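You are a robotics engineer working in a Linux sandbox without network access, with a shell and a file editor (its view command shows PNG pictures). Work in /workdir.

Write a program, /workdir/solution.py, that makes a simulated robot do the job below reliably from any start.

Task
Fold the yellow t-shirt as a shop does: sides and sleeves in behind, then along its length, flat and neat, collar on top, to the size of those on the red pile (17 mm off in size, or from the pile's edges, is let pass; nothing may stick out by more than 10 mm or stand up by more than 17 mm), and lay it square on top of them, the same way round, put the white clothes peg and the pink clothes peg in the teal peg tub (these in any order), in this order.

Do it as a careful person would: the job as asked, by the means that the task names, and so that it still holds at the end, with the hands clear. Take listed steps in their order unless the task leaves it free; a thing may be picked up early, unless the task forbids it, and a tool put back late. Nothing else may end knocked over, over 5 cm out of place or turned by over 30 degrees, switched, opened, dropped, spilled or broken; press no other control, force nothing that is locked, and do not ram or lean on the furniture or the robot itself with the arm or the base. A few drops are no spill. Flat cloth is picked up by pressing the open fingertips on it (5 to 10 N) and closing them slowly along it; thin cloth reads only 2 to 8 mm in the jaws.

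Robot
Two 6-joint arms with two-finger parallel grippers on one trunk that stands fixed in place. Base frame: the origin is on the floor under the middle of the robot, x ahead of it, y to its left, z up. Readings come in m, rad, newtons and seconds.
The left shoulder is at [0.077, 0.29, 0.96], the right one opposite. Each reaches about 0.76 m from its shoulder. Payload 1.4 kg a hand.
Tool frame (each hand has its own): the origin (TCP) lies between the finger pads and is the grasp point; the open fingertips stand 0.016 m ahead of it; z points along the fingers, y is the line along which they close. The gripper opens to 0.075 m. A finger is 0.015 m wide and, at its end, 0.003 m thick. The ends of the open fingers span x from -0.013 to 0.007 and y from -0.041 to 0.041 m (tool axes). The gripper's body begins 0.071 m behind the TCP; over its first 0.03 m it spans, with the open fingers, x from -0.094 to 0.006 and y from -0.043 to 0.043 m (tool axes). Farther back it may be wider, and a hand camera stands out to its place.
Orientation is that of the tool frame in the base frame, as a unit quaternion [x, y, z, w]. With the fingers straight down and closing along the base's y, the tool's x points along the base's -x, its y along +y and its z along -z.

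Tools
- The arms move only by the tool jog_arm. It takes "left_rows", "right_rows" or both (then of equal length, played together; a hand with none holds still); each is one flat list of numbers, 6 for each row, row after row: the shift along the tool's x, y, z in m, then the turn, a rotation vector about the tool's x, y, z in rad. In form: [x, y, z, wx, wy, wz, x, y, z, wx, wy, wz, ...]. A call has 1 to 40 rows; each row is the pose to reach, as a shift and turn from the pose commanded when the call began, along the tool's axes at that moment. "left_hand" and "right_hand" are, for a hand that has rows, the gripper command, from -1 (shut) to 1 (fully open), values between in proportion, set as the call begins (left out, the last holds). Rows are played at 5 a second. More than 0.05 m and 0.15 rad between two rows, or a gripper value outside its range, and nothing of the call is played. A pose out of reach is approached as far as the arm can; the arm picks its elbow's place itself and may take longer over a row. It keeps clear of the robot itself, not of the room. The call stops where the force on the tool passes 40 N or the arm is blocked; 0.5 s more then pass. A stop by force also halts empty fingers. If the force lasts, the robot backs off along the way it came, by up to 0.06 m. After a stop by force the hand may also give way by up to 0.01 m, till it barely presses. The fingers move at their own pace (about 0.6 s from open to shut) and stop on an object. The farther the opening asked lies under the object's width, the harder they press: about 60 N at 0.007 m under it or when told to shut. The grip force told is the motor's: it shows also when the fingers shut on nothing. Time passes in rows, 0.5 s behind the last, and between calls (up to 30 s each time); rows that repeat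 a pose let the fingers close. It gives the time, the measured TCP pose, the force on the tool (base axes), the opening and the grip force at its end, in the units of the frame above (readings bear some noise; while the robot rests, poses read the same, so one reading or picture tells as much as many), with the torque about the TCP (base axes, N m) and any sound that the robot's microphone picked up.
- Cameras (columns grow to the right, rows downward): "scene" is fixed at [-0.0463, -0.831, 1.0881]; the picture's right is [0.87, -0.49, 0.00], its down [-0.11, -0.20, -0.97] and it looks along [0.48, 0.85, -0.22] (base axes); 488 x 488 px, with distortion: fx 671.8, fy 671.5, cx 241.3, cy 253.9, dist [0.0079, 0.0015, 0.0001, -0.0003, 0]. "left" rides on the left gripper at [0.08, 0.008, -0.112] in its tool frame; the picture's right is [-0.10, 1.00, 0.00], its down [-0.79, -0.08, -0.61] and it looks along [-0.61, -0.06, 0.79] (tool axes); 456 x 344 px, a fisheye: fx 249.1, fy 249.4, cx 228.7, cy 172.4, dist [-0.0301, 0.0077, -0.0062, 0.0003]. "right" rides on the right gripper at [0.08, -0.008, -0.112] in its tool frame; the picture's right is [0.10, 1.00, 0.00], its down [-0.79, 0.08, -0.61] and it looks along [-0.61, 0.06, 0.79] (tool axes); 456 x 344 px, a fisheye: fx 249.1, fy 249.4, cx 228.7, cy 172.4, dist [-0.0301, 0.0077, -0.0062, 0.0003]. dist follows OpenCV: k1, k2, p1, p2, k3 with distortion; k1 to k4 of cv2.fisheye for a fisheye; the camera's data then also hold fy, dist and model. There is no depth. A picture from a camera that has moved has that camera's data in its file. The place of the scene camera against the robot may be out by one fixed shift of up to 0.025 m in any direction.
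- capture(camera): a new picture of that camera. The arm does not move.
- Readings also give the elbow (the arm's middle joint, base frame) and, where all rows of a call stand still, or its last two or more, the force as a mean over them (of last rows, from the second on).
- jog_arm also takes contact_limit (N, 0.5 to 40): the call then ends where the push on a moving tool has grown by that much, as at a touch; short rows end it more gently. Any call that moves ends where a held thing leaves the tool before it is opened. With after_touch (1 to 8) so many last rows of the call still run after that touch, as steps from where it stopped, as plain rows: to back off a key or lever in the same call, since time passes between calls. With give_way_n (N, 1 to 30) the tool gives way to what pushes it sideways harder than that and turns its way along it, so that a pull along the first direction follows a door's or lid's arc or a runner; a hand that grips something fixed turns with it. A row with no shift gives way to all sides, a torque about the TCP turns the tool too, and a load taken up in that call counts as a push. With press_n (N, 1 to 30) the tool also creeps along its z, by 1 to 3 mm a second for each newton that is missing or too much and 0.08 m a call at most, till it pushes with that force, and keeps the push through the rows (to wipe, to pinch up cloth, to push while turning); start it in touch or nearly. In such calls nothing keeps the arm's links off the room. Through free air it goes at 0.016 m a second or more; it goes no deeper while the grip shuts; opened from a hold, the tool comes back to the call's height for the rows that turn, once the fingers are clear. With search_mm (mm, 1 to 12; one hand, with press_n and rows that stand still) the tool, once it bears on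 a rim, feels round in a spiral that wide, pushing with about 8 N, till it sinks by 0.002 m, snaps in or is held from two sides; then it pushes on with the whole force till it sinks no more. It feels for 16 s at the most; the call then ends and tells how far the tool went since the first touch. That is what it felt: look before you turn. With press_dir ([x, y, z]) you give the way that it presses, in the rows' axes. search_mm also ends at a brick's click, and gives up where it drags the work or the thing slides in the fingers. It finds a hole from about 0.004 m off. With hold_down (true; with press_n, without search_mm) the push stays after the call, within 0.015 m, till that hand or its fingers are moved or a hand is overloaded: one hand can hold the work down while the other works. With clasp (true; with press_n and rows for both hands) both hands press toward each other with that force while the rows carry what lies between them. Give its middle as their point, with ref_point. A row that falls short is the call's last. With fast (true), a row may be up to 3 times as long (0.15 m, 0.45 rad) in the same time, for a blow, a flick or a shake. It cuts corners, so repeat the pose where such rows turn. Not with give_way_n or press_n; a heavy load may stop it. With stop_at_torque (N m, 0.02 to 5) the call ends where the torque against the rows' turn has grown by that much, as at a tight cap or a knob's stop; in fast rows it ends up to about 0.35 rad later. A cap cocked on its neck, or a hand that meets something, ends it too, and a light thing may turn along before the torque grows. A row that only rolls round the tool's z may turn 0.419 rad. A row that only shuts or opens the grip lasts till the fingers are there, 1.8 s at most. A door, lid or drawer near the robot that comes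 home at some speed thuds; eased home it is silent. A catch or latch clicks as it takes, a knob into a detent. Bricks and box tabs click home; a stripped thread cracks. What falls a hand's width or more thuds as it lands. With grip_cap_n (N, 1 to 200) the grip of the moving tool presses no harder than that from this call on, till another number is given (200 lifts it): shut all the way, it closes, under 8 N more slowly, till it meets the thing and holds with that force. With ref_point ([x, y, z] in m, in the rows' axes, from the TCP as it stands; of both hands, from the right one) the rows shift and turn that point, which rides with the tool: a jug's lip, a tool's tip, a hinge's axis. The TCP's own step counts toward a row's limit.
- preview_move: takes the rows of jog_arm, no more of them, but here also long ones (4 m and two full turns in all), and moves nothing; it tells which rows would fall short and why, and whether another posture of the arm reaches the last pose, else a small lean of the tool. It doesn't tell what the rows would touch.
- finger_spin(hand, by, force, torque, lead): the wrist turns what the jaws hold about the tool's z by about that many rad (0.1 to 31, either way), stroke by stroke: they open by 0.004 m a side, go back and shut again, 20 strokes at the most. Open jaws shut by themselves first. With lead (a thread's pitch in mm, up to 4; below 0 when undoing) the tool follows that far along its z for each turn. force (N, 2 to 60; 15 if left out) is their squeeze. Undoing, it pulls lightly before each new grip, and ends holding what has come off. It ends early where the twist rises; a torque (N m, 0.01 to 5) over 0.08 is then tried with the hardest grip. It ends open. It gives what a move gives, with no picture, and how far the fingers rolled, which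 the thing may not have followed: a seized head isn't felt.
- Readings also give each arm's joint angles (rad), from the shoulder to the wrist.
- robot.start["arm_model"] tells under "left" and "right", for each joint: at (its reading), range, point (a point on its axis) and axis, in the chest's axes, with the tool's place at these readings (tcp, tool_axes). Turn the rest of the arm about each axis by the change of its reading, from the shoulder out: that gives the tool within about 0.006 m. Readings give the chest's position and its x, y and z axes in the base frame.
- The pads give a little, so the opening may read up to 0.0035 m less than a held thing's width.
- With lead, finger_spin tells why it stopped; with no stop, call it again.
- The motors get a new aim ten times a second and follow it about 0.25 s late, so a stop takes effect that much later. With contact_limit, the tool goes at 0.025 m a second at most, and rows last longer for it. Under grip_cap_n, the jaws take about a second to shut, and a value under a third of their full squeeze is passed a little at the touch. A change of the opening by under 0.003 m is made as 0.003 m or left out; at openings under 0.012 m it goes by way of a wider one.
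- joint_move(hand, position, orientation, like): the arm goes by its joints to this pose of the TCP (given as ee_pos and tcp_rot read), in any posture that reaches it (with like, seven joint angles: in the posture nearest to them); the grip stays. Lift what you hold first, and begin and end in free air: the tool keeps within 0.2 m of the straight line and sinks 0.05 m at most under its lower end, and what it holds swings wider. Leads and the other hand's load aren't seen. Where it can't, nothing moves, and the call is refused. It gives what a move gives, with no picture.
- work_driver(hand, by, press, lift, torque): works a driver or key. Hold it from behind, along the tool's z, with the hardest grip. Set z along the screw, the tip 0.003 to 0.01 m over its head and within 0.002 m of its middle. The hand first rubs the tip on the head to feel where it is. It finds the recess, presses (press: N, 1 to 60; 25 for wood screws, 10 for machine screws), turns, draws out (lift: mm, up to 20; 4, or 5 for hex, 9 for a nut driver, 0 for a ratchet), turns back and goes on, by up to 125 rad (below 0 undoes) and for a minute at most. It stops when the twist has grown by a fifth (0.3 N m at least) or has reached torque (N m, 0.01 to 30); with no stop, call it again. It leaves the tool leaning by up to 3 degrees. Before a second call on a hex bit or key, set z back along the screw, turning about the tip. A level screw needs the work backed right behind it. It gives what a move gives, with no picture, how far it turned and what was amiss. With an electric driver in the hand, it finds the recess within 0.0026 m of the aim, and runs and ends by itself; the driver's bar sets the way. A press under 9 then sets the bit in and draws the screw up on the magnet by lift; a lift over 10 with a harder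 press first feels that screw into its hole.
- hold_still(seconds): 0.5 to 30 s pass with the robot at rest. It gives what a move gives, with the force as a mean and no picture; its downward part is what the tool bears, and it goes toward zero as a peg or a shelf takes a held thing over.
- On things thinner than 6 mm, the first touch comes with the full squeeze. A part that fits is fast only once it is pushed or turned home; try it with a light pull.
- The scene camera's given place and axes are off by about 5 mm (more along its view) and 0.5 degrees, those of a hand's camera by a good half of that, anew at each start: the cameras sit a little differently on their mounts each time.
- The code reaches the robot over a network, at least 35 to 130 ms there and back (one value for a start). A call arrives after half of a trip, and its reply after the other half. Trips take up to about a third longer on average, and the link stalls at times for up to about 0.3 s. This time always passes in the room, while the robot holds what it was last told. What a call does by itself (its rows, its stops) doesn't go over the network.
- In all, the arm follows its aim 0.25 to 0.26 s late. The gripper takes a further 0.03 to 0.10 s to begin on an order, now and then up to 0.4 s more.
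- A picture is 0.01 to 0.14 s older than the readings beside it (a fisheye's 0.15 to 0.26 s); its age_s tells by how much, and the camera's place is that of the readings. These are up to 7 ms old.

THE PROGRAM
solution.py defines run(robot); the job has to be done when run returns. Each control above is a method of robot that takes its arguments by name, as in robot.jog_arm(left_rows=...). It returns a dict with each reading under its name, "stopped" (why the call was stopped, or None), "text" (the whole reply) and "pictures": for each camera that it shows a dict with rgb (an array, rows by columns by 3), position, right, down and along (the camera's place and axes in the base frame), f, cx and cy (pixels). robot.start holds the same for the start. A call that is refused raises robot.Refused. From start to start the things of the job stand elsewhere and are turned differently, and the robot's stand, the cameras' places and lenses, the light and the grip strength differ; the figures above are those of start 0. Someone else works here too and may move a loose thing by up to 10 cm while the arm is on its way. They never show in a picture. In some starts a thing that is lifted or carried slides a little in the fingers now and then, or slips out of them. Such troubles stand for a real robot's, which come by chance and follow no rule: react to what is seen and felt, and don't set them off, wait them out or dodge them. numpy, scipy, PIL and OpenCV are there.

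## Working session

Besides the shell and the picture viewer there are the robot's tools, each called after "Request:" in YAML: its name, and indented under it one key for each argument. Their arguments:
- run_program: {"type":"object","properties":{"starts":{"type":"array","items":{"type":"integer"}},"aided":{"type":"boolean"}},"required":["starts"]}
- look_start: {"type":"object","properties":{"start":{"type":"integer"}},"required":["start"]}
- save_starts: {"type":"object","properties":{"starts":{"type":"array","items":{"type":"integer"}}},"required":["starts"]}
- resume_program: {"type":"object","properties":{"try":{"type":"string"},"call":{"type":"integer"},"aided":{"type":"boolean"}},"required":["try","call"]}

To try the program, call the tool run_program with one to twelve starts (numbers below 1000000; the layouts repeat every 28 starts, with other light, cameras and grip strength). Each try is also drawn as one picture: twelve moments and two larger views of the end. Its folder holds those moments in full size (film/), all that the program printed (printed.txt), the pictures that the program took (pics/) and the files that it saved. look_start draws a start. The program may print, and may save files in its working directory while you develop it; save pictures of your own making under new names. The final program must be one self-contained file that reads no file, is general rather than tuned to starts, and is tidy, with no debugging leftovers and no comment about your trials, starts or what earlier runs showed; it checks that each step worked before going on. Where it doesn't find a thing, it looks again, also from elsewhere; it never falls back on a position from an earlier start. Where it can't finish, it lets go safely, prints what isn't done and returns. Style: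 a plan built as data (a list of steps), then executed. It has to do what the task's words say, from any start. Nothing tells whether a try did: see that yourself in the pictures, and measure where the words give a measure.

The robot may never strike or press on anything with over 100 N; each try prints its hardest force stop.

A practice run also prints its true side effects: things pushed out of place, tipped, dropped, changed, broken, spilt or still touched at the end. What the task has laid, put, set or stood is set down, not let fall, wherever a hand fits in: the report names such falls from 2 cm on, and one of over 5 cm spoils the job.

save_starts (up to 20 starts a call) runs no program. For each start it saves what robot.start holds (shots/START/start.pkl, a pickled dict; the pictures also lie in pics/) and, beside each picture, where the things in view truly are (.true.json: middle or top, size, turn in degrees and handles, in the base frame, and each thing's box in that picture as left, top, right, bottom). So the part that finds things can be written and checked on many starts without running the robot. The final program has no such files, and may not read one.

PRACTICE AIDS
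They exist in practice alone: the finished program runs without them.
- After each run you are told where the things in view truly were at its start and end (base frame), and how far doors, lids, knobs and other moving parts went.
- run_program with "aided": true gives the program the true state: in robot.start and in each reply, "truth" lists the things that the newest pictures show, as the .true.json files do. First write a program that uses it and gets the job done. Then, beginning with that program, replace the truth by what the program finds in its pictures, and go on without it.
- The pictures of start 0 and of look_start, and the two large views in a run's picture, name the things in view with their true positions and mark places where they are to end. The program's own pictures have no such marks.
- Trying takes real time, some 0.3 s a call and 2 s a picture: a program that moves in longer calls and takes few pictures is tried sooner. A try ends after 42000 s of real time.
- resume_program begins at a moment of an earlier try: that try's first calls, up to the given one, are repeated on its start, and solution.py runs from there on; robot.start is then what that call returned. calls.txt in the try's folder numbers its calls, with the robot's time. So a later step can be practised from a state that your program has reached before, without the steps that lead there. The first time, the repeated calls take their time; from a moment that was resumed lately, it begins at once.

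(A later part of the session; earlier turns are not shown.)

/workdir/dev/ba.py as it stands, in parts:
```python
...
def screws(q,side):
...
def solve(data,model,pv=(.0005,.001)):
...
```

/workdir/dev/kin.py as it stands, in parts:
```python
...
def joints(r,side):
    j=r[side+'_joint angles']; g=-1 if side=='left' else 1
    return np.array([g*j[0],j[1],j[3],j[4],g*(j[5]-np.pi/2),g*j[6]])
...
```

```bash
cd /workdir && cat > dev/stiff.py <<'E'
from ba import *
for s in (0,7,9,13):
    log=pickle.load(open(f'runs/005_start{s}/log.pkl','rb'))
    for side in ('left','right'):
        T=[];E=[];G=[];S=[];prev=None
        for r in log[1:]:
            if r['cmd'][0]!=side: continue
            q=joints(r,side);P,A,tau,R=screws(q,side);J=np.c_[np.cross(A,r[side+'_ee_pos']-P),A]
            T.append(J@np.r_[r[side+'_ft_force'],r[side+'_ft_torque']]);E.append(q-r['cmd'][1]);G.append(tau);S.append(q-prev if prev is not None else 0*q);prev=q
        T=np.array(T);E=np.array(E);G=np.array(G);S=np.array(S)
        print(s,side,(T*E).sum(0)/(E*E).sum(0),np.array([np.corrcoef(T[:,j],E[:,j])[0,1] for j in range(6)]))
        for j in (1,2,3):
            m=abs(S[:,j])>.05; sg=np.sign(S[:,j]);A=np.c_[sg,sg*abs(G[:,j]),G[:,j],sg*np.minimum(abs(S[:,j])/np.abs(S).max(1).clip(.01),1)][m];c=np.linalg.lstsq(A,E[m,j],rcond=None)[0]
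            print('     ',j,c*1e3,round((E[m,j]-A@c).std()*1e3,1),end='')
        print()
E
python3 dev/stiff.py
```

```text
0 left [ 14.2  -38.26 103.84   7.13   2.96   3.34] [ 0.2  -0.66  0.8   0.08  0.24  0.17]
      1 [-0.04 -1.67  0.3   2.27] 3.1      2 [-21.07   2.24   0.37   0.42] 5.3      3 [-7.72  0.03 -4.46  1.05] 5.5
0 right [ 42.67 -28.35 107.4  -54.35  -0.92   5.62] [ 0.46 -0.52  0.88 -0.53 -0.05  0.29]
      1 [-5.   -0.69  0.1  -4.09] 3.3      2 [ 53.19 -12.38   0.3   -2.5 ] 4.5      3 [-4.86 -3.18  2.85 -3.58] 4.1
7 left [ 71.57 -33.71 109.9  -23.18   3.81   6.24] [ 0.57 -0.52  0.75 -0.21  0.17  0.25]
      1 [-2.71 -1.06  0.21 -4.42] 3.4      2 [ 7.3  -2.9   0.38 -4.3 ] 6.0      3 [-7.12 -3.41  2.03 -2.38] 4.3
7 right [ 66.11 -22.42  96.29 -46.51  -1.84   5.83] [ 0.53 -0.41  0.77 -0.33 -0.09  0.28]
      1 [-6.17 -0.73  0.12 -2.16] 2.3      2 [ 3.17 -2.04  0.48 -5.69] 4.2      3 [-1.01 -8.62  0.   -6.97] 3.8
9 left [ 34.96 -42.99  83.12 -58.85   1.24   7.54] [ 0.33 -0.84  0.8  -0.47  0.1   0.29]
      1 [-1.6  -1.18 -0.07 -5.83] 3.3      2 [ -4.99  -0.55   1.01 -10.05] 7.8      3 [-8.12  2.14 -2.65 -3.7 ] 5.2
9 right [ 16.48 -17.98  73.09   3.63  -0.33   3.77] [ 0.18 -0.34  0.7   0.04 -0.02  0.19]
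      1 [-10.49  -0.42   0.13   3.73] 4.3      2 [-5.05 -1.03  0.04  1.46] 7.6      3 [-6.14 -6.96  0.22 -0.45] 5.5
13 left [ 20.16 -16.99  75.9  -18.17  -2.07   7.94] [ 0.23 -0.35  0.75 -0.2  -0.15  0.38]
      1 [-2.9  -1.01  0.01 -4.56] 3.9      2 [-21.69   2.22   0.53  -1.62] 5.9      3 [-10.49   3.88   0.8    0.61] 4.4
13 right [ 37.68  -4.46  71.47 -17.97   3.28   9.18] [ 0.46 -0.05  0.72 -0.25  0.16  0.49]
      1 [-5.   -0.64 -0.01 -6.06] 3.5      2 [31.99 -8.18  0.39 -1.35] 6.4      3 [-8.03 -4.74  2.99  7.32] 3.8
```

```bash
cd /workdir
mkdir -p src && cat > src/a_geometry.py <<'E'
"""Spreads, folds and stacks a t-shirt, then puts two clothes pegs into their tub."""

import cv2
import numpy as np
from scipy import ndimage
from scipy.spatial import cKDTree
from scipy.spatial.transform import Rotation

cv2.setNumThreads(1)


class Trouble(Exception):
    """A step could not be done."""


# ---------------------------------------------------------------- geometry

TABLE = 0.74
UP = np.array([0.0, 0.0, 1.0])


def rot_x(a):
    c, s = np.cos(a), np.sin(a)
    return np.array([[1, 0, 0], [0, c, -s], [0, s, c]])


def rot_y(a):
    c, s = np.cos(a), np.sin(a)
    return np.array([[c, 0, s], [0, 1, 0], [-s, 0, c]])


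def rot_z(a):
    c, s = np.cos(a), np.sin(a)
    return np.array([[c, -s, 0], [s, c, 0], [0, 0, 1]])


def rot_of(vector):
    return cv2.Rodrigues(np.asarray(vector, float))[0]


def turn_of(matrix):
    return Rotation.from_matrix(matrix).as_rotvec()


def norm(v):
    return np.linalg.norm(v, axis=-1)


def unit(v):
    v = np.asarray(v, float)
    return v / (norm(v)[..., None] + 1e-12)


def heading(angle):
    return np.array([np.cos(angle), np.sin(angle)])


def angle_of(v):
    return np.arctan2(v[1], v[0])


def left_of(v):
    return np.array([-v[1], v[0]])


def wrap(angle, period=2 * np.pi):
    return (angle + period / 2) % period - period / 2


def above(xy, height):
    return np.array([xy[0], xy[1], TABLE + height])


def on_plane(xy, height):
    xy = np.asarray(xy, float)
    return np.concatenate([xy, np.full(xy.shape[:-1] + (1,), TABLE + height)], -1)


# ---------------------------------------------------------------- kinematics
# Poses are those of the point between the fingertips.

BASES = {"left": np.array([0.06, 0.3, 0.96]), "right": np.array([0.06, -0.3, 0.96])}
SHOULDER, UPPER_ARM, FOREARM, FOREARM_BEND, WRIST = 0.02, 0.264, 0.2522, -0.2401, 0.074
TIP_AHEAD = 0.016
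TIP = np.array([0.044, 0.0, 0.1663 + TIP_AHEAD])
JOINT_LOW = np.array([-2.4, -1.0, 0.45, -1.49, -1.45, -2.0])
JOINT_HIGH = np.array([2.4, 2.0, 2.95, 1.49, 1.45, 2.0])
JOINT_LAG = np.array([0.004, 0.011, 0.010, 0.008, 0.008, 0.007])
JOINT_STIFFNESS = np.array([80.0, 80.0, 80.0, 10.0, 10.0, 10.0])
LINK_MASSES = np.array([1.2, 0.9, 0.45, 0.35, 0.7])
JAW_OPEN = 0.075


def skeleton(base, q):
    """Points on the six joint axes, the axes, and the tool's orientation."""
    swing = rot_z(q[0])
    pitch = q[1] + q[2] + q[3]
    points = [base, base + SHOULDER * swing[:, 0]]
    for length, a in ((UPPER_ARM, q[1]), (FOREARM, q[1] + q[2] + FOREARM_BEND), (WRIST, pitch), (0, 0)):
        points.append(points[-1] + length * (np.sin(a) * swing[:, 0] + np.cos(a) * UP))
    wrist = swing @ rot_y(pitch)
    tool = wrist @ rot_x(q[4]) @ rot_z(q[5])
    return np.array(points), np.array([UP, *[swing[:, 1]] * 3, wrist[:, 0], tool[:, 2]]), tool


def forward(base, q):
    points, _, tool = skeleton(base, q)
    return points[5] + tool @ TIP, tool


def inverse(base, p, tool):
    """Joint angles for a pose; the elbow is straight where it is out of reach."""
    wrist = p - tool @ TIP - base
    swing = np.arctan2(wrist[1], wrist[0])
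    m = rot_z(-swing) @ tool
    pitch = np.arctan2(m[0, 2], m[2, 2]) % (2 * np.pi)
    x = np.hypot(wrist[0], wrist[1]) - SHOULDER - WRIST * np.sin(pitch)
    z = wrist[2] - WRIST * np.cos(pitch)
    elbow = np.arccos(np.clip((x * x + z * z - UPPER_ARM**2 - FOREARM**2) / (2 * UPPER_ARM * FOREARM), -1, 1))
    lift = np.arctan2(x, z) - np.arctan2(FOREARM * np.sin(elbow), UPPER_ARM + FOREARM * np.cos(elbow))
    elbow -= FOREARM_BEND
    return np.array([swing, lift, elbow, pitch - lift - elbow,
                     np.arcsin(np.clip(-m[1, 2], -1, 1)), np.arctan2(m[1, 0], m[1, 1])])


def gravity_load(points, axes, tool):
    centres = np.array([(points[1] + points[2]) / 2, (points[2] + points[3]) / 2, points[4] + 0.03 * axes[4],
                        points[4], points[4] + 0.08 * tool[:, 2]])
    load = np.zeros(6)
    for j in range(1, 5):
        lever = LINK_MASSES[j - 1:] @ (centres[j - 1:] - points[j])
        load[j] = 9.81 * (lever[0] * axes[j][1] - lever[1] * axes[j][0])
    return load


def tool_frame(facing, lean=0.0, roll=0.0):
    """Fingers down, leaning by `lean` toward the direction `facing`; unrolled, they close across it."""
    return rot_z(facing) @ rot_y(np.pi - lean) @ rot_z(roll)


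class Arm:
    """One arm: its calibration, and where it has been told to go."""

    # joint offsets, camera shift, camera turn, sag, backlash, base shift
    ERROR_SPREAD = np.r_[[0.02] * 3, [0.05] * 3, [0.004] * 3, [0.006] * 3, [0.002] * 4, [0.002] * 6, [0.004] * 3]

    def __init__(self, side, start):
        self.side = side
        self.sign = 1 if side == "left" else -1
        self.base = BASES[side]
        self.error = np.zeros(len(self.ERROR_SPREAD))
        self.way = np.zeros(6)
        self.jaw = JAW_OPEN
        self.in_step = False
        self.update(start)
        self.aim = self.read.copy()
        self.command = self.read.copy()
        picture = start["pictures"][side]
        p, tool = forward(self.base, self.read)
        self.lens = Lens(picture)
        self.mount = tool.T @ (np.array(picture["position"]) - p), tool.T @ camera_axes(picture)

    def update(self, reply):
        j = reply[self.side + "_joint angles"]
        s = -self.sign
        self.read = np.array([s * j[0], j[1], j[3], j[4], s * (j[5] - np.pi / 2), s * j[6]])
        self.width = reply[self.side + "_grip_width"]

    def joint_error(self, q):
        sag = np.r_[0, self.error[12:16], 0]
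        return self.error[:6] + sag * gravity_load(*skeleton(self.base, q))

    def pose_at(self, q, way=0.0):
        """The true pose that goes with the readings q."""
        return forward(self.base + self.error[22:25], q + self.joint_error(q) + self.error[16:22] * way)

    def pose(self):
        return self.pose_at(self.read, self.way)

    def aimed_pose(self):
        return self.pose_at(self.aim)

    def joints_for(self, p, tool):
        q = inverse(self.base + self.error[22:25], p, tool)
        return q - self.joint_error(q)

    def slack(self, p, tool):
        """How far the tightest joint is from its limit at this pose."""
        q = inverse(self.base, p, tool) - self.error[:6]
        return min((q - JOINT_LOW).min(), (JOINT_HIGH - q).min())

    def camera_at(self, q, way=0.0):
        p, tool = self.pose_at(q, way)
        return p + tool @ (self.mount[0] + self.error[6:9]), tool @ rot_of(self.error[9:12]) @ self.mount[1]

    def bearing(self, p):
        return angle_of(np.asarray(p)[:2] - self.base[:2])

    def distance(self, p):
        return norm(np.asarray(p)[..., :2] - self.base[:2])

    def rest_joints(self):
        return np.array([0.9 * self.sign, -0.3, 1.5, 1.4, 0.0, 0.0])


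E
cat > src/b_camera.py <<'E'
# ---------------------------------------------------------------- pictures

HAND_OUTLINE_SHUT = np.array([(230, 122), (268, 175), (302, 228), (308, 248), (356, 244), (370, 300), (325, 344),
                              (140, 344), (118, 295), (126, 240), (160, 236), (195, 170)])
HAND_OUTLINE_OPEN = np.array([(165, 130), (184, 145), (186, 258), (228, 258), (232, 234), (285, 230), (281, 130),
                              (298, 120), (330, 160), (375, 200), (408, 245), (365, 305), (325, 344), (150, 344),
                              (105, 295), (68, 245)])


def camera_axes(picture):
    u, _, v = np.linalg.svd(np.array([picture["right"], picture["down"], picture["along"]], float).T)
    return u @ v


def clear_pixels(side, shut):
    """The part of a hand camera's picture that its own gripper does not cover."""
    mask = np.zeros((344, 456), np.uint8)
    cv2.circle(mask, (228, 172), 250, 1, -1)
    cv2.rectangle(mask, (0, 0), (455, 343), 0, 5)
    cv2.fillPoly(mask, [HAND_OUTLINE_SHUT if shut else HAND_OUTLINE_OPEN], 0)
    return (mask if side == "left" else mask[:, ::-1]) > 0


class Lens:
    """A fisheye lens."""

    def __init__(self, picture):
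        self.focal = np.array([picture["f"], picture["fy"]], float)
        self.centre = np.array([picture["cx"], picture["cy"]], float)
        self.k = np.array(picture["dist"], float)

    def stretch(self, angle):
        t, k = angle * angle, self.k
        return 1 + t * (k[0] + t * (k[1] + t * (k[2] + t * k[3])))

    def pixels(self, local):
        r = np.hypot(local[..., 0], local[..., 1]) + 1e-12
        angle = np.minimum(np.arctan2(r, local[..., 2]), 1.4)
        return local[..., :2] * (angle * self.stretch(angle) / r)[..., None] * self.focal + self.centre

    def rays(self, pixels):
        xy = (np.asarray(pixels, float) - self.centre) / self.focal
        angle = r = norm(xy) + 1e-12
        for _ in range(5):
            angle = r / self.stretch(angle)
        return np.concatenate([xy * (np.sin(angle) / r)[..., None], np.cos(angle)[..., None]], -1)


class Colours:
    """Masks of the things' colours in a white-balanced image."""

    def __init__(self, image):
        self.smooth = cv2.GaussianBlur(image, (0, 0), 0.7) + 4
        red = np.log(self.smooth[..., 0] / self.smooth[..., 1])
        blue = np.log(self.smooth[..., 2] / self.smooth[..., 1])
        light = self.smooth.mean(2)
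        self.table = (blue - red > 0.3) & (blue > 0.12) & (red < -0.08) & (red > -0.42) & (light > 30)
        level = np.median(light[self.table]) if self.table.any() else 110
        self.shirt = (blue < -0.4) & (red > 0.02) & (red < 0.12 - 0.26 * blue)
        self.things = {"white peg": (light > 1.3 * level) & (abs(red) < 0.13) & (abs(blue) < 0.15),
                       "pink peg": (red > 0.12) & (blue > 0.08),
                       "tub": red < -0.55,
                       "pile": (red > 0.27) & (blue > -0.04)}


class View:
    """A hand camera's picture, placed by the arm's present calibration."""

    def __init__(self, arm, rgb):
        self.arm, self.rgb, self.lens = arm, rgb, arm.lens
        self.q, self.way, self.shut = arm.read.copy(), arm.way.copy(), arm.width < 0.03
        self.nudge = np.zeros(6)
        self.place()

    def place(self):
        position, axes = self.arm.camera_at(self.q, self.way)
        self.position, self.axes = position + self.nudge[:3], rot_of(self.nudge[3:]) @ axes

    def clear(self):
        return clear_pixels(self.arm.side, self.shut)

    def image(self):
        """The picture, white-balanced on the grey body of the gripper."""
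        grey = self.rgb[305:, 180:280].reshape(-1, 3).mean(0) + 4
        return (self.rgb * np.clip(grey[1] / grey, 0.87, 1.15)).astype(np.float32)

    def pixels(self, points):
        return self.lens.pixels((points - self.position) @ self.axes)

    def ground(self, pixels, height=0.0):
        rays = self.lens.rays(pixels) @ self.axes.T
        reach = (TABLE + height - self.position[2]) / np.minimum(rays[..., 2], -1e-3)
        return self.position[:2] + rays[..., :2] * reach[..., None]


class Grid:
    """A square raster on the table, seen from above: x runs up its rows and y to the left."""

    def __init__(self, centre, half, cell):
        self.centre, self.cell, self.size = np.asarray(centre, float)[:2], cell, 2 * int(half / cell) + 1

    def places(self, pixels):
        return self.centre - (np.asarray(pixels, float)[..., ::-1] - self.size // 2) * self.cell

    def pixels(self, places):
        return ((self.centre - np.asarray(places)[..., :2]) / self.cell + self.size // 2)[..., ::-1]

    def all_places(self):
        return self.places(np.stack(np.meshgrid(np.arange(self.size), np.arange(self.size)), -1))

    def sample(self, raster, places):
        at = np.clip(np.round(self.pixels(places)).astype(int), 0, self.size - 1)
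        return raster[at[..., 1], at[..., 0]]


def rectify(view, grid, height):
    """A view laid out on the grid, and how good it is at each place."""
    points = on_plane(grid.all_places(), height)
    at = view.pixels(points).astype(np.float32)
    inside = np.minimum(cv2.distanceTransform(view.clear().astype(np.uint8), cv2.DIST_L2, 3) / 10, 1)
    offset = view.position - points
    quality = cv2.remap(inside, at, None, cv2.INTER_LINEAR) * offset[..., 2]**2 / norm(offset)**3
    return cv2.remap(view.image(), at, None, cv2.INTER_CUBIC).clip(0), quality


def top_view(views, grid, height):
    total, weights = 0.0, 1e-30
    for view in views:
        image, quality = rectify(view, grid, height)
        total, weights = total + image * quality[..., None]**8, weights + quality**8
    return (total / weights[..., None]).astype(np.float32), weights > 1e-20


E
cat > src/c_motion.py <<'E'
# ---------------------------------------------------------------- motion

class Rig:
    """Moves both arms in the base frame, making up for their calibration and friction."""

    def __init__(self, robot):
        self.robot = robot
        self.left, self.right = Arm("left", robot.start), Arm("right", robot.start)
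        self.arms = [self.left, self.right]
        self.outlooks = {arm: self.make_outlooks(arm) for arm in self.arms}

    def other(self, arm):
        return self.right if arm is self.left else self.left

    def note(self, reply):
        for arm in self.arms:
            arm.update(reply)

    def get_in_step(self, arm, q):
        """An absolute move, after which the commanded pose is known."""
        p, tool = forward(arm.base, q)
        reply = self.robot.joint_move(hand=arm.side, position=(p - TIP_AHEAD * tool[:, 2]).tolist(),
                                      orientation=Rotation.from_matrix(tool).as_quat().tolist())
        arm.way = np.sign(q - arm.read)
        self.note(reply)
        arm.aim, arm.command, arm.in_step = q.copy(), q.copy(), True

    @staticmethod
    def commands(arm, track, pushes):
        """Joint commands that lead the track by the friction and press down with the given forces."""
        way, last, out = arm.way, arm.aim, []
        for q, push in zip(track, pushes):
            way = np.clip(way + (q - last) / 0.004, -1, 1)
            points, axes, tool = skeleton(arm.base, q)
            torque = np.cross(axes, points[5] + tool @ TIP - points) @ (-push * UP)
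            out.append(q + JOINT_LAG * way + torque / JOINT_STIFFNESS)
            last = q
        return np.clip(out, JOINT_LOW - [0, 0, 0.08, 0.03, 0.03, 0.04], JOINT_HIGH + 0.035), way

    def play(self, tracks, jaws=None, push=0.0, settle=0):
        """Plays joint tracks of equal length; False if the robot broke them off."""
        count = len(next(iter(tracks.values())))
        plans, ways = {}, {}
        for arm, track in tracks.items():
            commands, ways[arm] = self.commands(arm, track, np.broadcast_to(push, count))
            plans[arm] = [arm.command, *commands, *[commands[-1]] * settle]
        longest, i = 0.0, 1
        while i < len(plans[arm]):
            size = max(self.row_size(a, plan[i - 1], plan[i]) for a, plan in plans.items())
            if size > 2.9:
                for plan in plans.values():
                    plan.insert(i, (plan[i - 1] + plan[i]) / 2)
            else:
                longest, i = max(longest, size), i + 1
        for first in range(1, i, 40):
            call = {"fast": True} if longest > 0.98 else {}
            for arm, plan in plans.items():
                call[arm.side + "_rows"] = self.rows(arm, plan[first - 1], plan[first:first + 40])
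                if jaws and arm in jaws:
                    arm.jaw = jaws[arm]
                    call[arm.side + "_hand"] = float(np.clip(2 * arm.jaw / JAW_OPEN - 1, -1, 1))
            reply = self.robot.jog_arm(**call)
            self.note(reply)
            if reply["stopped"] or "out of reach" in reply["text"]:
                for arm in plans:
                    arm.aim, arm.command, arm.in_step = arm.read.copy(), arm.read.copy(), False
                return False
        for arm, plan in plans.items():
            arm.aim, arm.command, arm.way = np.array(tracks[arm][-1]), plan[-1], ways[arm]
        return True

    @staticmethod
    def rows(arm, origin, commands):
        p0, tool0 = forward(arm.base, origin)
        rows = []
        for q in commands:
            p, tool = forward(arm.base, q)
            rows += [*(tool0.T @ (p - p0 - TIP_AHEAD * (tool[:, 2] - tool0[:, 2]))), *turn_of(tool0.T @ tool)]
        return [float(x) for x in rows]

    def row_size(self, arm, q0, q1):
        row = self.rows(arm, q0, [q1])
        return max(norm(row[:3]) / 0.05, norm(row[3:]) / 0.15)

    @staticmethod
    def tracks(paths, step):
        """Joint tracks along straight lines through poses; all arms pass their n-th pose together."""
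        paths = {arm: [arm.aimed_pose(), *path] for arm, path in paths.items()}
        lengths = np.max([[max(norm(b[0] - a[0]), 0.3 * norm(turn_of(a[1].T @ b[1])), 1e-6)
                           for a, b in zip(path, path[1:])] for path in paths.values()], axis=0)
        along = np.r_[0, np.cumsum(lengths / step)]
        marks = np.interp(np.linspace(0, along[-1], int(np.ceil(along[-1])) + 1)[1:], along, np.arange(len(along)))
        tracks = {arm: [] for arm in paths}
        for arm, path in paths.items():
            for mark in marks:
                i = min(int(mark), len(path) - 2)
                (p0, tool0), (p1, tool1), t = path[i], path[i + 1], mark - i
                q = arm.joints_for(p0 + t * (p1 - p0), tool0 @ rot_of(t * turn_of(tool0.T @ tool1)))
                tracks[arm].append(np.clip(q, JOINT_LOW - 0.03, JOINT_HIGH + 0.03))
        return tracks

    def move(self, paths, step=0.045, **how):
        return self.play(self.tracks(paths, step), **how)

    def swing(self, goals, jaws=None, settle=0, floor=0.1):
        """Moves by the joints through free air, keeping the fingertips `floor` above the table on the way."""
        count = int(max(np.ceil(abs((q - arm.aim) * [1, 1, 1, 0.7, 0.7, 0.6]).max() / 0.2) for arm, q in goals.items()))
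        count = max(count, 1)
        tracks = {}
        for arm, goal in goals.items():
            tracks[arm] = [arm.aim + (goal - arm.aim) * i / count for i in range(1, count + 1)]
            for q in tracks[arm][:-1]:
                while forward(arm.base, q)[0][2] < TABLE + floor and q[1] > -0.9:
                    q[1] -= 0.03
        return self.play(tracks, jaws, settle=settle)

    def grip(self, jaws, rows=3, push=0.0):
        return self.play({arm: [arm.aim] * rows for arm in jaws}, jaws, push)

    def rest(self, *arms):
        goals = {arm: arm.rest_joints() for arm in arms if abs(arm.rest_joints() - arm.aim).max() > 0.02}
        if goals:
            self.swing(goals)

    def snap(self, arm):
        return View(arm, np.array(self.robot.capture(camera=arm.side)["pictures"][arm.side]["rgb"]))

    def view_from(self, arm, q):
        self.swing({arm: q}, {arm: 0.0}, settle=2)
        if arm.width > 0.004:
            self.grip({arm: 0.0}, 2)
        return self.snap(arm)

    @staticmethod
    def make_outlooks(arm):
        """Postures well above the table to look from, with the camera's place and axes in each."""
        postures = np.random.default_rng(1).uniform([-1.2, -0.5, 0.5, 0.3, -0.8, -1.8], [1.2, 1.3, 2.0, 1.48, 0.8, 1.8],
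                                                    (7000, 6))
        kept = []
        for q in postures:
            p, tool = forward(arm.base, q)
            if p[2] > TABLE + 0.17 and 0.22 < p[0] < 0.7 and tool[2, 2] < -0.5 and -0.1 < p[1] * arm.sign < 0.62:
                kept.append((q, p + tool @ arm.mount[0], tool @ arm.mount[1]))
        return [np.array(column) for column in zip(*kept)]

    def outlook_quality(self, arm, points):
        """For each outlook and point, how sharply and how squarely the point is seen."""
        _, places, axes = self.outlooks[arm]
        offsets = points - places[:, None]
        at = np.clip(arm.lens.pixels(offsets @ axes), 0, [455, 343]).astype(int)
        clear = ndimage.binary_erosion(clear_pixels(arm.side, True), iterations=6)
        return clear[at[..., 1], at[..., 0]] * abs(offsets[..., 2])**3 / norm(offsets)**4

    def look_at(self, arm, places, count):
        """`count` views that together show these places on the table best."""
        quality = self.outlook_quality(arm, on_plane(places, 0.0))
        chosen = []
        for _ in range(3 * count):
            chosen = chosen[1:] if len(chosen) == count else chosen
            had = quality[chosen].max(0) if chosen else 0.0
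            chosen.append(np.log(np.maximum(quality, had) + 0.05).sum(1).argmax())
        postures = sorted(self.outlooks[arm][0][chosen], key=lambda q: abs(q - arm.aim).max())
        return [self.view_from(arm, np.clip(q - arm.joint_error(q), JOINT_LOW, JOINT_HIGH)) for q in postures]


E
cat > src/d_survey.py <<'E'
# ---------------------------------------------------------------- survey and calibration

# name: height of its middle, least and greatest area seen from above, share of table around it, weight
LANDMARKS = {"white peg": (0.008, 4e-4, 3e-3, 0.7, 1.0), "pink peg": (0.008, 4e-4, 3e-3, 0.7, 1.0),
             "tub": (0.02, 5e-3, 2.5e-2, 0.4, 0.5), "pile": (0.021, 3e-2, 8e-2, 0.4, 0.3)}


def find_landmarks(view, colours):
    """Outlines, on the table, of the things that this view shows whole."""
    clear, found = view.clear(), {}
    for name, (height, least, most, surround, _) in LANDMARKS.items():
        mask = cv2.morphologyEx(colours.things[name].astype(np.uint8), cv2.MORPH_CLOSE, np.ones((5, 5)))
        for contour in cv2.findContours(mask, cv2.RETR_EXTERNAL, cv2.CHAIN_APPROX_NONE)[0]:
            pixels = contour[:, 0]
            if len(pixels) < 25 or not clear[pixels[:, 1], pixels[:, 0]].all():
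                continue
            outline = cv2.convexHull(view.ground(pixels, height).astype(np.float32))[:, 0]
            if not least < cv2.contourArea(outline) < most or norm(outline.mean(0) - [0.5, 0.0]) > 0.7:
                continue
            body = cv2.fillConvexPoly(np.zeros_like(mask), cv2.convexHull(contour), 1)
            ring = cv2.dilate(body, np.ones((13, 13))) > cv2.dilate(body, np.ones((7, 7)))
            if colours.table[ring].mean() > surround:
                found[name] = outline
    return found


def centroid(outline):
    m = cv2.moments(np.float32(outline) * 1000)
    return np.array([m["m10"], m["m01"]]) / m["m00"] / 1000


def find_table_edge(view, colours):
    """Pixels on the rim of the table."""
    labels, _ = ndimage.label(ndimage.binary_opening(colours.table, iterations=2))
    table = ((np.bincount(labels.ravel()) > 1500)[labels] & (labels > 0)).astype(np.uint8)
    if not table.any():
        return np.zeros((0, 2))
    pixels = np.vstack([c[:, 0] for c in cv2.findContours(table, cv2.RETR_EXTERNAL, cv2.CHAIN_APPROX_NONE)[0]])
    places = view.ground(pixels)
    far = norm(places - view.position[:2])
    hull = cv2.convexHull(places[far < max(1.5, far.min() + 0.1)].astype(np.float32))
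    things = colours.shirt | colours.things["tub"] | colours.things["pile"]
    usable = view.clear() & (cv2.dilate(things.astype(np.uint8), np.ones((11, 11))) == 0)
    kept = np.flatnonzero((far < 0.9) & usable[pixels[:, 1], pixels[:, 0]])[::6]
    pixels = pixels[[i for i in kept if cv2.pointPolygonTest(hull, places[i].tolist(), True) < 0.012]]
    if not len(pixels):
        return np.zeros((0, 2))
    slope = np.stack(np.gradient(cv2.GaussianBlur(table.astype(np.float32), (0, 0), 3))[::-1], -1)
    normals, steps = unit(slope[pixels[:, 1], pixels[:, 0]]), np.arange(-4, 4.1, 0.5)
    across = (pixels[:, None] + normals[:, None] * steps[:, None]).astype(np.float32)
    profile = cv2.remap(colours.smooth, across, None, cv2.INTER_LINEAR, borderMode=cv2.BORDER_REPLICATE)
    change = (np.diff(profile, axis=1)**2).sum(2)**2 + 1e-9
    return pixels + normals * (change @ (steps[1:] - 0.25) / change.sum(1))[:, None]


class Survey:
    """Fits the table's edges, the things on it and both arms' errors to many views at once."""

    def __init__(self, rig):
        self.rig, self.views = rig, []
        self.table = None  # turn, front edge, right edge, back edge, thickness
        self.places = {}

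    def add(self, view):
        colours = Colours(view.image())
        view.rim = view.lens.rays(find_table_edge(view, colours))
        view.marks = {name: unit((above(centroid(outline), LANDMARKS[name][0]) - view.position) @ view.axes)
                      for name, outline in find_landmarks(view, colours).items()}
        self.views.append(view)

    def guess(self):
        for name, (height, *_) in LANDMARKS.items():
            seen = [v.ground(v.lens.pixels(v.marks[name]), height) for v in self.views if name in v.marks]
            if seen:
                self.places[name] = np.median(seen, axis=0)
        rim = np.vstack([v.ground(v.lens.pixels(v.rim)) for v in self.views])
        bins = np.arange(-1.5, 1.5, 0.01)

        def votes(values):
            return ndimage.gaussian_filter1d(np.histogram(values, bins)[0].astype(float), 1.5)

        turn = max(np.arange(-0.5, 1.1, 0.01), key=lambda a: (votes(rim @ heading(a))**2).sum()
                   + (votes(rim @ left_of(heading(a)))**2).sum())
        depth, along = rim @ heading(turn), rim @ left_of(heading(turn))
        middle = np.mean(list(self.places.values()), axis=0) @ heading(turn)
        front, back = bins[votes(depth[depth < middle]).argmax()], bins[votes(depth[depth > middle + 0.3]).argmax()]
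        right = bins[votes(along[(depth > front + 0.08) & (depth < back - 0.08)]).argmax()]
        self.table = np.array([turn, front, right, back, 0.02])

    def misfit(self, view, twist, scene, lines=None):
        """Pixel errors of one view, their weights, and the table edge that each rim pixel lies on."""
        position, axes = view.position + twist[:3], rot_of(twist[3:]) @ view.axes
        inward = np.r_[heading(scene[0]), 0]
        along = np.array([-inward[1], inward[0], 0])
        outward, offsets = np.array([-inward, -along, inward]), scene[1:4] * [-1, -1, 1]
        anchors = outward * offsets[:, None] + UP * (TABLE - scene[4] * (outward @ position > offsets))[:, None]
        errors = view.rim @ axes.T @ unit(np.cross(anchors - position, [along, inward, along])).T
        lines = abs(errors).argmin(1) if lines is None else lines
        errors, weights = [errors[np.arange(len(lines)), lines]], [np.full(len(lines), 0.4)]
        for i, name in enumerate(self.places):
            if name in view.marks:
                point = above(scene[5 + 2 * i:7 + 2 * i], LANDMARKS[name][0])
                errors.append(unit((point - position) @ axes) - view.marks[name])
                weights.append(np.full(3, LANDMARKS[name][4]))
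        return np.concatenate(errors) * view.lens.focal[0], np.concatenate(weights), lines

    @staticmethod
    def sensitivity(view):
        """How the camera's place and turn change with each of its arm's errors."""
        points, axes, tool = skeleton(view.arm.base, view.q)
        joints = np.c_[np.cross(axes, view.position - points), axes]
        return np.vstack([joints, np.c_[tool.T, 0 * tool], np.c_[0 * tool, tool.T],
                          (joints * gravity_load(points, axes, tool)[:, None])[1:5],
                          joints * view.way[:, None], np.eye(6)[:3]]).T

    def adjust(self):
        """Robust Gauss-Newton; gives the median error in pixels."""
        self.guess()
        scene = np.r_[self.table, np.ravel(list(self.places.values()))]
        n, m, arms = len(scene), len(Arm.ERROR_SPREAD), self.rig.arms
        prior = np.r_[np.ones(n), np.tile(Arm.ERROR_SPREAD, 2)**-2.0]
        wobble = np.diag(np.repeat([0.0005, 0.001], 3)**-2.0)
        for scale in (30, 15, 8, 4, 2, 1.5, 1.5):
            hessian, slope = np.diag(prior), prior * np.r_[np.zeros(n), arms[0].error, arms[1].error]
            left_over = []
            for view in self.views:
                errors, weights, lines = self.misfit(view, np.zeros(6), scene)
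                weights = weights / (1 + (errors / scale)**2)
                change = np.array([self.misfit(view, d[:6], scene + d[6:], lines)[0] - errors
                                   for d in 1e-6 * np.eye(6 + n)]).T * 1e6 * weights[:, None]
                own = change[:, :6]
                jacobian = np.c_[change[:, 6:], own @ self.sensitivity(view)]
                reduced = jacobian - own @ np.linalg.solve(own.T @ own + wobble, own.T @ jacobian)
                index = np.r_[:n, n + m * arms.index(view.arm) + np.arange(m)]
                hessian[np.ix_(index, index)] += reduced.T @ jacobian
                slope[index] += reduced.T @ (errors * weights)
                left_over += list(abs(errors))
            step = -np.linalg.solve(hessian, slope)
            scene += step[:n]
            for arm, change in zip(arms, step[n:].reshape(2, m)):
                arm.error += change
            for view in self.views:
                view.place()
        self.table, self.places = scene[:5], dict(zip(self.places, scene[5:].reshape(-1, 2)))
        return np.median(left_over)

    def sweep(self, arm):
        for swing, roll in ((0.5, 0.0), (0.0, 1.0), (-0.3, -1.0), (-0.7, 0.0)):
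            self.add(self.rig.view_from(arm, np.array([swing * arm.sign, 0.1, 1.2, 1.4, 0.0, roll])))
        self.rig.rest(arm)

    def circle(self, arm, count, seed):
        """Views of the things from varied postures."""
        rig = self.rig
        quality = rig.outlook_quality(arm, on_plane(list(self.places.values()), 0.0))
        merit = np.minimum(quality, 0.3).sum(1) + np.random.default_rng(seed).uniform(0, 0.1, len(quality))
        postures = rig.outlooks[arm][0][np.argsort(-merit)[:len(merit) // 3]]
        chosen = [postures[0]]
        while len(chosen) < count:
            gaps = norm((postures[:, None] - chosen) * [1, 1.5, 1.5, 1, 1, 0.5]).min(1)
            chosen.append(postures[gaps.argmax()])
        while chosen:
            self.add(rig.view_from(arm, chosen.pop(int(abs(np.array(chosen) - arm.aim).max(1).argmin()))))
        rig.rest(arm)

    def run(self):
        for arm in self.rig.arms:
            self.rig.get_in_step(arm, arm.rest_joints())
        for arm in self.rig.arms:
            self.sweep(arm)
        if not any(view.marks for view in self.views):
            raise Trouble("nothing of the job is in sight")
        self.guess()
        for seed in range(3):
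            for arm in self.rig.arms:
                self.circle(arm, 16, seed)
            self.fit = self.adjust()
            if self.fit < 0.8 and len(self.places) == len(LANDMARKS):
                return
        raise Trouble("the table and the things on it could not be measured")

    def margin(self, places):
        """How far inside the table's edges these places are."""
        inward = heading(self.table[0])
        depth, along = places @ inward, places @ left_of(inward)
        return np.minimum(np.minimum(depth - self.table[1], self.table[3] - depth), along - self.table[2])


E
cat > dev/hooks.py <<'E'
import os, time, pickle
START = int(os.getcwd().split('start')[-1].split('_')[0]) if 'start' in os.getcwd() else -1
class Spy:
    def __init__(s, robot):
        s.r = robot; s.start = robot.start; s.Refused = robot.Refused; s.last = robot.start; s.truth = {}; s.t0 = time.time(); s.f = open('log.txt', 'w'); s.see(robot.start)
    def see(s, r):
        for t in r.get('truth', [])[::-1]:
            if 'centre' in t: s.truth[t['name']] = t
    def log(s, *a):
        print('[%.0f|%.1f]' % (time.time() - s.t0, s.last['time_s']), *[np.round(x, 4).tolist() if isinstance(x, (np.ndarray, float)) else x for x in a], file=s.f, flush=True)
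    def __getattr__(s, n):
        def f(**k):
            r = getattr(s.r, n)(**k); s.see(r)
            if 'time_s' in r:
                s.last = r
                extra = [l for l in r['text'].split('\n') if not l.startswith(('left_', 'right_', 'chest', 'time_s')) and 'joints allow' not in l]
                if extra or r['stopped']: s.log('   !!', n, r['stopped'], extra)
            return r
        return f
def save(name, img): cv2.imwrite(name + '.png', np.clip(img[..., ::-1], 0, 255).astype(np.uint8))
E
cat > dev/build.sh <<'E'
#!/bin/bash
# usage: build.sh experiment.py
cd /workdir; cat src/[a-y]_*.py dev/hooks.py "$@" > solution.py; python3 -m py_compile solution.py
E
chmod +x dev/build.sh
cat > dev/x1.py <<'E'
def run(robot):
    spy = Spy(robot); L = spy.log; L(os.getcwd(), START, os.cpu_count(), os.uname().nodename)
    rig = Rig(spy); sv = Survey(rig); sv.run()
    L('fit', sv.fit, sv.table, sv.places, 'cpu', time.process_time())
    for a in rig.arms: L(a.error * 1000)
    pickle.dump(({a.side: a.error for a in rig.arms}, sv.table, sv.places), open('cal.pkl', 'wb'))
    arm = rig.left
    for xy, lean, roll in (((.38, .42), 0, 0), ((.45, .5), 0, 1.5), ((.62, .45), .5, 0)):
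        T = tool_frame(arm.bearing(xy) + roll, lean)
        rig.swing({arm: arm.joints_for(above(xy, .1), T)}, {arm: .04})
        rig.move({arm: [(above(xy, .02), T)]}); L('hover', (arm.pose()[0] - above(xy, .02)) * 1000, spy.last['left_ft_force'])
        rig.move({arm: [(above(xy, .0), T)]}); L('touch', (arm.pose()[0] - above(xy, .0)) * 1000, spy.last['left_ft_force'])
        for F in (3, 6, 9, 12, 6, 0):
            rig.grip({arm: .04}, 3, F); L('push', F, (arm.pose()[0] - above(xy, .0)) * 1000, spy.last['left_ft_force'], (arm.read - arm.aim) * 1000, (arm.command - arm.read) * 1000)
        rig.move({arm: [(above(xy, .1), T)]})
    rig.move({arm: [(above(xy, .005), T)]})
    for F in (5, 10):
        r = spy.jog_arm(left_rows=[0] * 60, press_n=F); rig.note(r); L('press_n', F, (arm.pose()[0] - above(xy, .0)) * 1000, r['left_ft_force'], (arm.read - arm.aim) * 1000)
    rig.move({arm: [(above(xy, .1), T)]}); L('up', (arm.pose()[0] - above(xy, .1)) * 1000)
    for w in (.075, 0, .04, 0):
        for k in range(2): rig.grip({arm: w}, 1); L('grip', w, arm.width)
E
bash dev/build.sh dev/x1.py; hostname
```

```text
bash: hostname: command not found
```

Request:
run_program:
  starts: [3,10,23]
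  aided: true

```text
start 3: the program ran to its end; ended at 144 s after 128 calls; force stops 0; side effects: none; picture: runs/006_start3/film.png
truly, at the start (base frame, m): yellow t-shirt middle [0.596, 0.038, 0.766], its own corners (two of the hem, then the upper outer ends) [[0.612, 0.028, 0.741], [0.588, 0.091, 0.741], [0.572, 0.13, 0.745], [0.649, -0.045, 0.741]], the middle of its top edge [0.614, 0.151, 0.741], 24% lying open; white clothes peg middle [0.333, -0.132, 0.748], turned 33.0 degrees; teal peg tub top [0.374, -0.352, 0.744], turned -104.0 degrees; pink clothes peg middle [0.379, -0.244, 0.748], turned 145.0 degrees; teal peg tub middle [0.374, -0.352, 0.76], turned -104.0 degrees; folded red t-shirt middle [0.599, -0.29, 0.771], turned -81.0 degrees; folded red t-shirt middle [0.598, -0.281, 0.75], turned -84.0 degrees
truly, at the end (base frame, m): yellow t-shirt middle [0.596, 0.038, 0.766], its own corners (two of the hem, then the upper outer ends) [[0.612, 0.028, 0.741], [0.588, 0.091, 0.741], [0.572, 0.13, 0.745], [0.649, -0.045, 0.741]], the middle of its top edge [0.614, 0.151, 0.741], 24% lying open; white clothes peg middle [0.333, -0.132, 0.748], turned 33.0 degrees; teal peg tub top [0.374, -0.352, 0.744], turned -104.0 degrees; pink clothes peg middle [0.379, -0.244, 0.748], turned 145.0 degrees; oil lamp leaflet middle [0.744, 0.705, 0.873], turned -90.0 degrees; brass oil cup middle [0.37, 0.575, 0.758], turned 180.0 degrees; five-armed brass bracket middle [0.527, 0.715, 0.752], turned -90.0 degrees; brass oil cup middle [0.37, 0.647, 0.758], turned 180.0 degrees; brass oil cup middle [0.37, 0.719, 0.758], turned 180.0 degrees; teal peg tub middle [0.374, -0.352, 0.76], turned -104.0 degrees; brass oil cup middle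 [0.37, 0.791, 0.758], turned 180.0 degrees

start 10: the program ran to its end; ended at 145 s after 128 calls; force stops 0; side effects: none; picture: runs/006_start10/film.png
truly, at the start (base frame, m): yellow t-shirt middle [0.532, 0.137, 0.766], its own corners (two of the hem, then the upper outer ends) [[0.55, 0.131, 0.741], [0.514, 0.187, 0.741], [0.491, 0.223, 0.745], [0.6, 0.065, 0.741]], the middle of its top edge [0.528, 0.252, 0.741], 24% lying open; white clothes peg middle [0.404, -0.076, 0.748], turned 179.0 degrees; teal peg tub top [0.277, -0.319, 0.744], turned -89.0 degrees; pink clothes peg middle [0.276, -0.098, 0.748], turned -15.0 degrees; teal peg tub middle [0.277, -0.319, 0.76], turned -89.0 degrees; folded red t-shirt middle [0.52, -0.238, 0.771], turned -77.0 degrees; folded red t-shirt middle [0.519, -0.229, 0.75], turned -80.0 degrees
truly, at the end (base frame, m): yellow t-shirt middle [0.532, 0.137, 0.766], its own corners (two of the hem, then the upper outer ends) [[0.55, 0.131, 0.741], [0.514, 0.187, 0.741], [0.491, 0.223, 0.745], [0.6, 0.065, 0.741]], the middle of its top edge [0.528, 0.252, 0.741], 24% lying open; white clothes peg middle [0.404, -0.076, 0.748], turned 179.0 degrees; teal peg tub top [0.277, -0.319, 0.744], turned -89.0 degrees; pink clothes peg middle [0.276, -0.098, 0.748], turned -15.0 degrees; oil lamp leaflet middle [0.694, 0.805, 0.873], turned -90.0 degrees; five-armed brass bracket middle [0.477, 0.815, 0.752], turned -90.0 degrees; teal peg tub middle [0.277, -0.319, 0.76], turned -89.0 degrees
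truly, parts that move: top dark chest of drawers dark drawer slides from 0 (shut) to 313 (open) mm: 0 at the start, 0 to 0 on the way, 0 at the end

start 23: the program ran to its end; ended at 151 s after 128 calls; force stops 0; side effects: none; picture: runs/006_start23/film.png
truly, at the start (base frame, m): yellow t-shirt middle [0.576, 0.036, 0.766], its own corners (two of the hem, then the upper outer ends) [[0.595, 0.036, 0.741], [0.544, 0.079, 0.741], [0.511, 0.105, 0.745], [0.663, -0.011, 0.741]], the middle of its top edge [0.537, 0.144, 0.741], 24% lying open; white clothes peg middle [0.392, -0.195, 0.748], turned -123.0 degrees; teal peg tub top [0.46, -0.412, 0.744], turned -92.0 degrees; pink clothes peg middle [0.342, -0.341, 0.748], turned -23.0 degrees; teal peg tub middle [0.46, -0.412, 0.76], turned -92.0 degrees; folded red t-shirt middle [0.618, -0.213, 0.771], turned -82.0 degrees; folded red t-shirt middle [0.618, -0.204, 0.75], turned -84.0 degrees
truly, at the end (base frame, m): yellow t-shirt middle [0.576, 0.036, 0.766], its own corners (two of the hem, then the upper outer ends) [[0.595, 0.036, 0.741], [0.544, 0.079, 0.741], [0.511, 0.105, 0.745], [0.663, -0.011, 0.741]], the middle of its top edge [0.537, 0.144, 0.741], 24% lying open; white clothes peg middle [0.392, -0.195, 0.748], turned -123.0 degrees; teal peg tub top [0.46, -0.412, 0.744], turned -92.0 degrees; pink clothes peg middle [0.342, -0.341, 0.748], turned -23.0 degrees; oil lamp leaflet middle [0.744, 0.705, 0.873], turned -90.0 degrees; brass oil cup middle [0.37, 0.575, 0.758], turned 180.0 degrees; five-armed brass bracket middle [0.527, 0.715, 0.752], turned -90.0 degrees; brass oil cup middle [0.37, 0.647, 0.758], turned 180.0 degrees; brass oil cup middle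 [0.37, 0.719, 0.758], turned 180.0 degrees
truly, parts that move: top dark chest of drawers dark drawer slides from 0 (shut) to 313 (open) mm: 0 at the start, 0 to 0 on the way, 0 at the end
```

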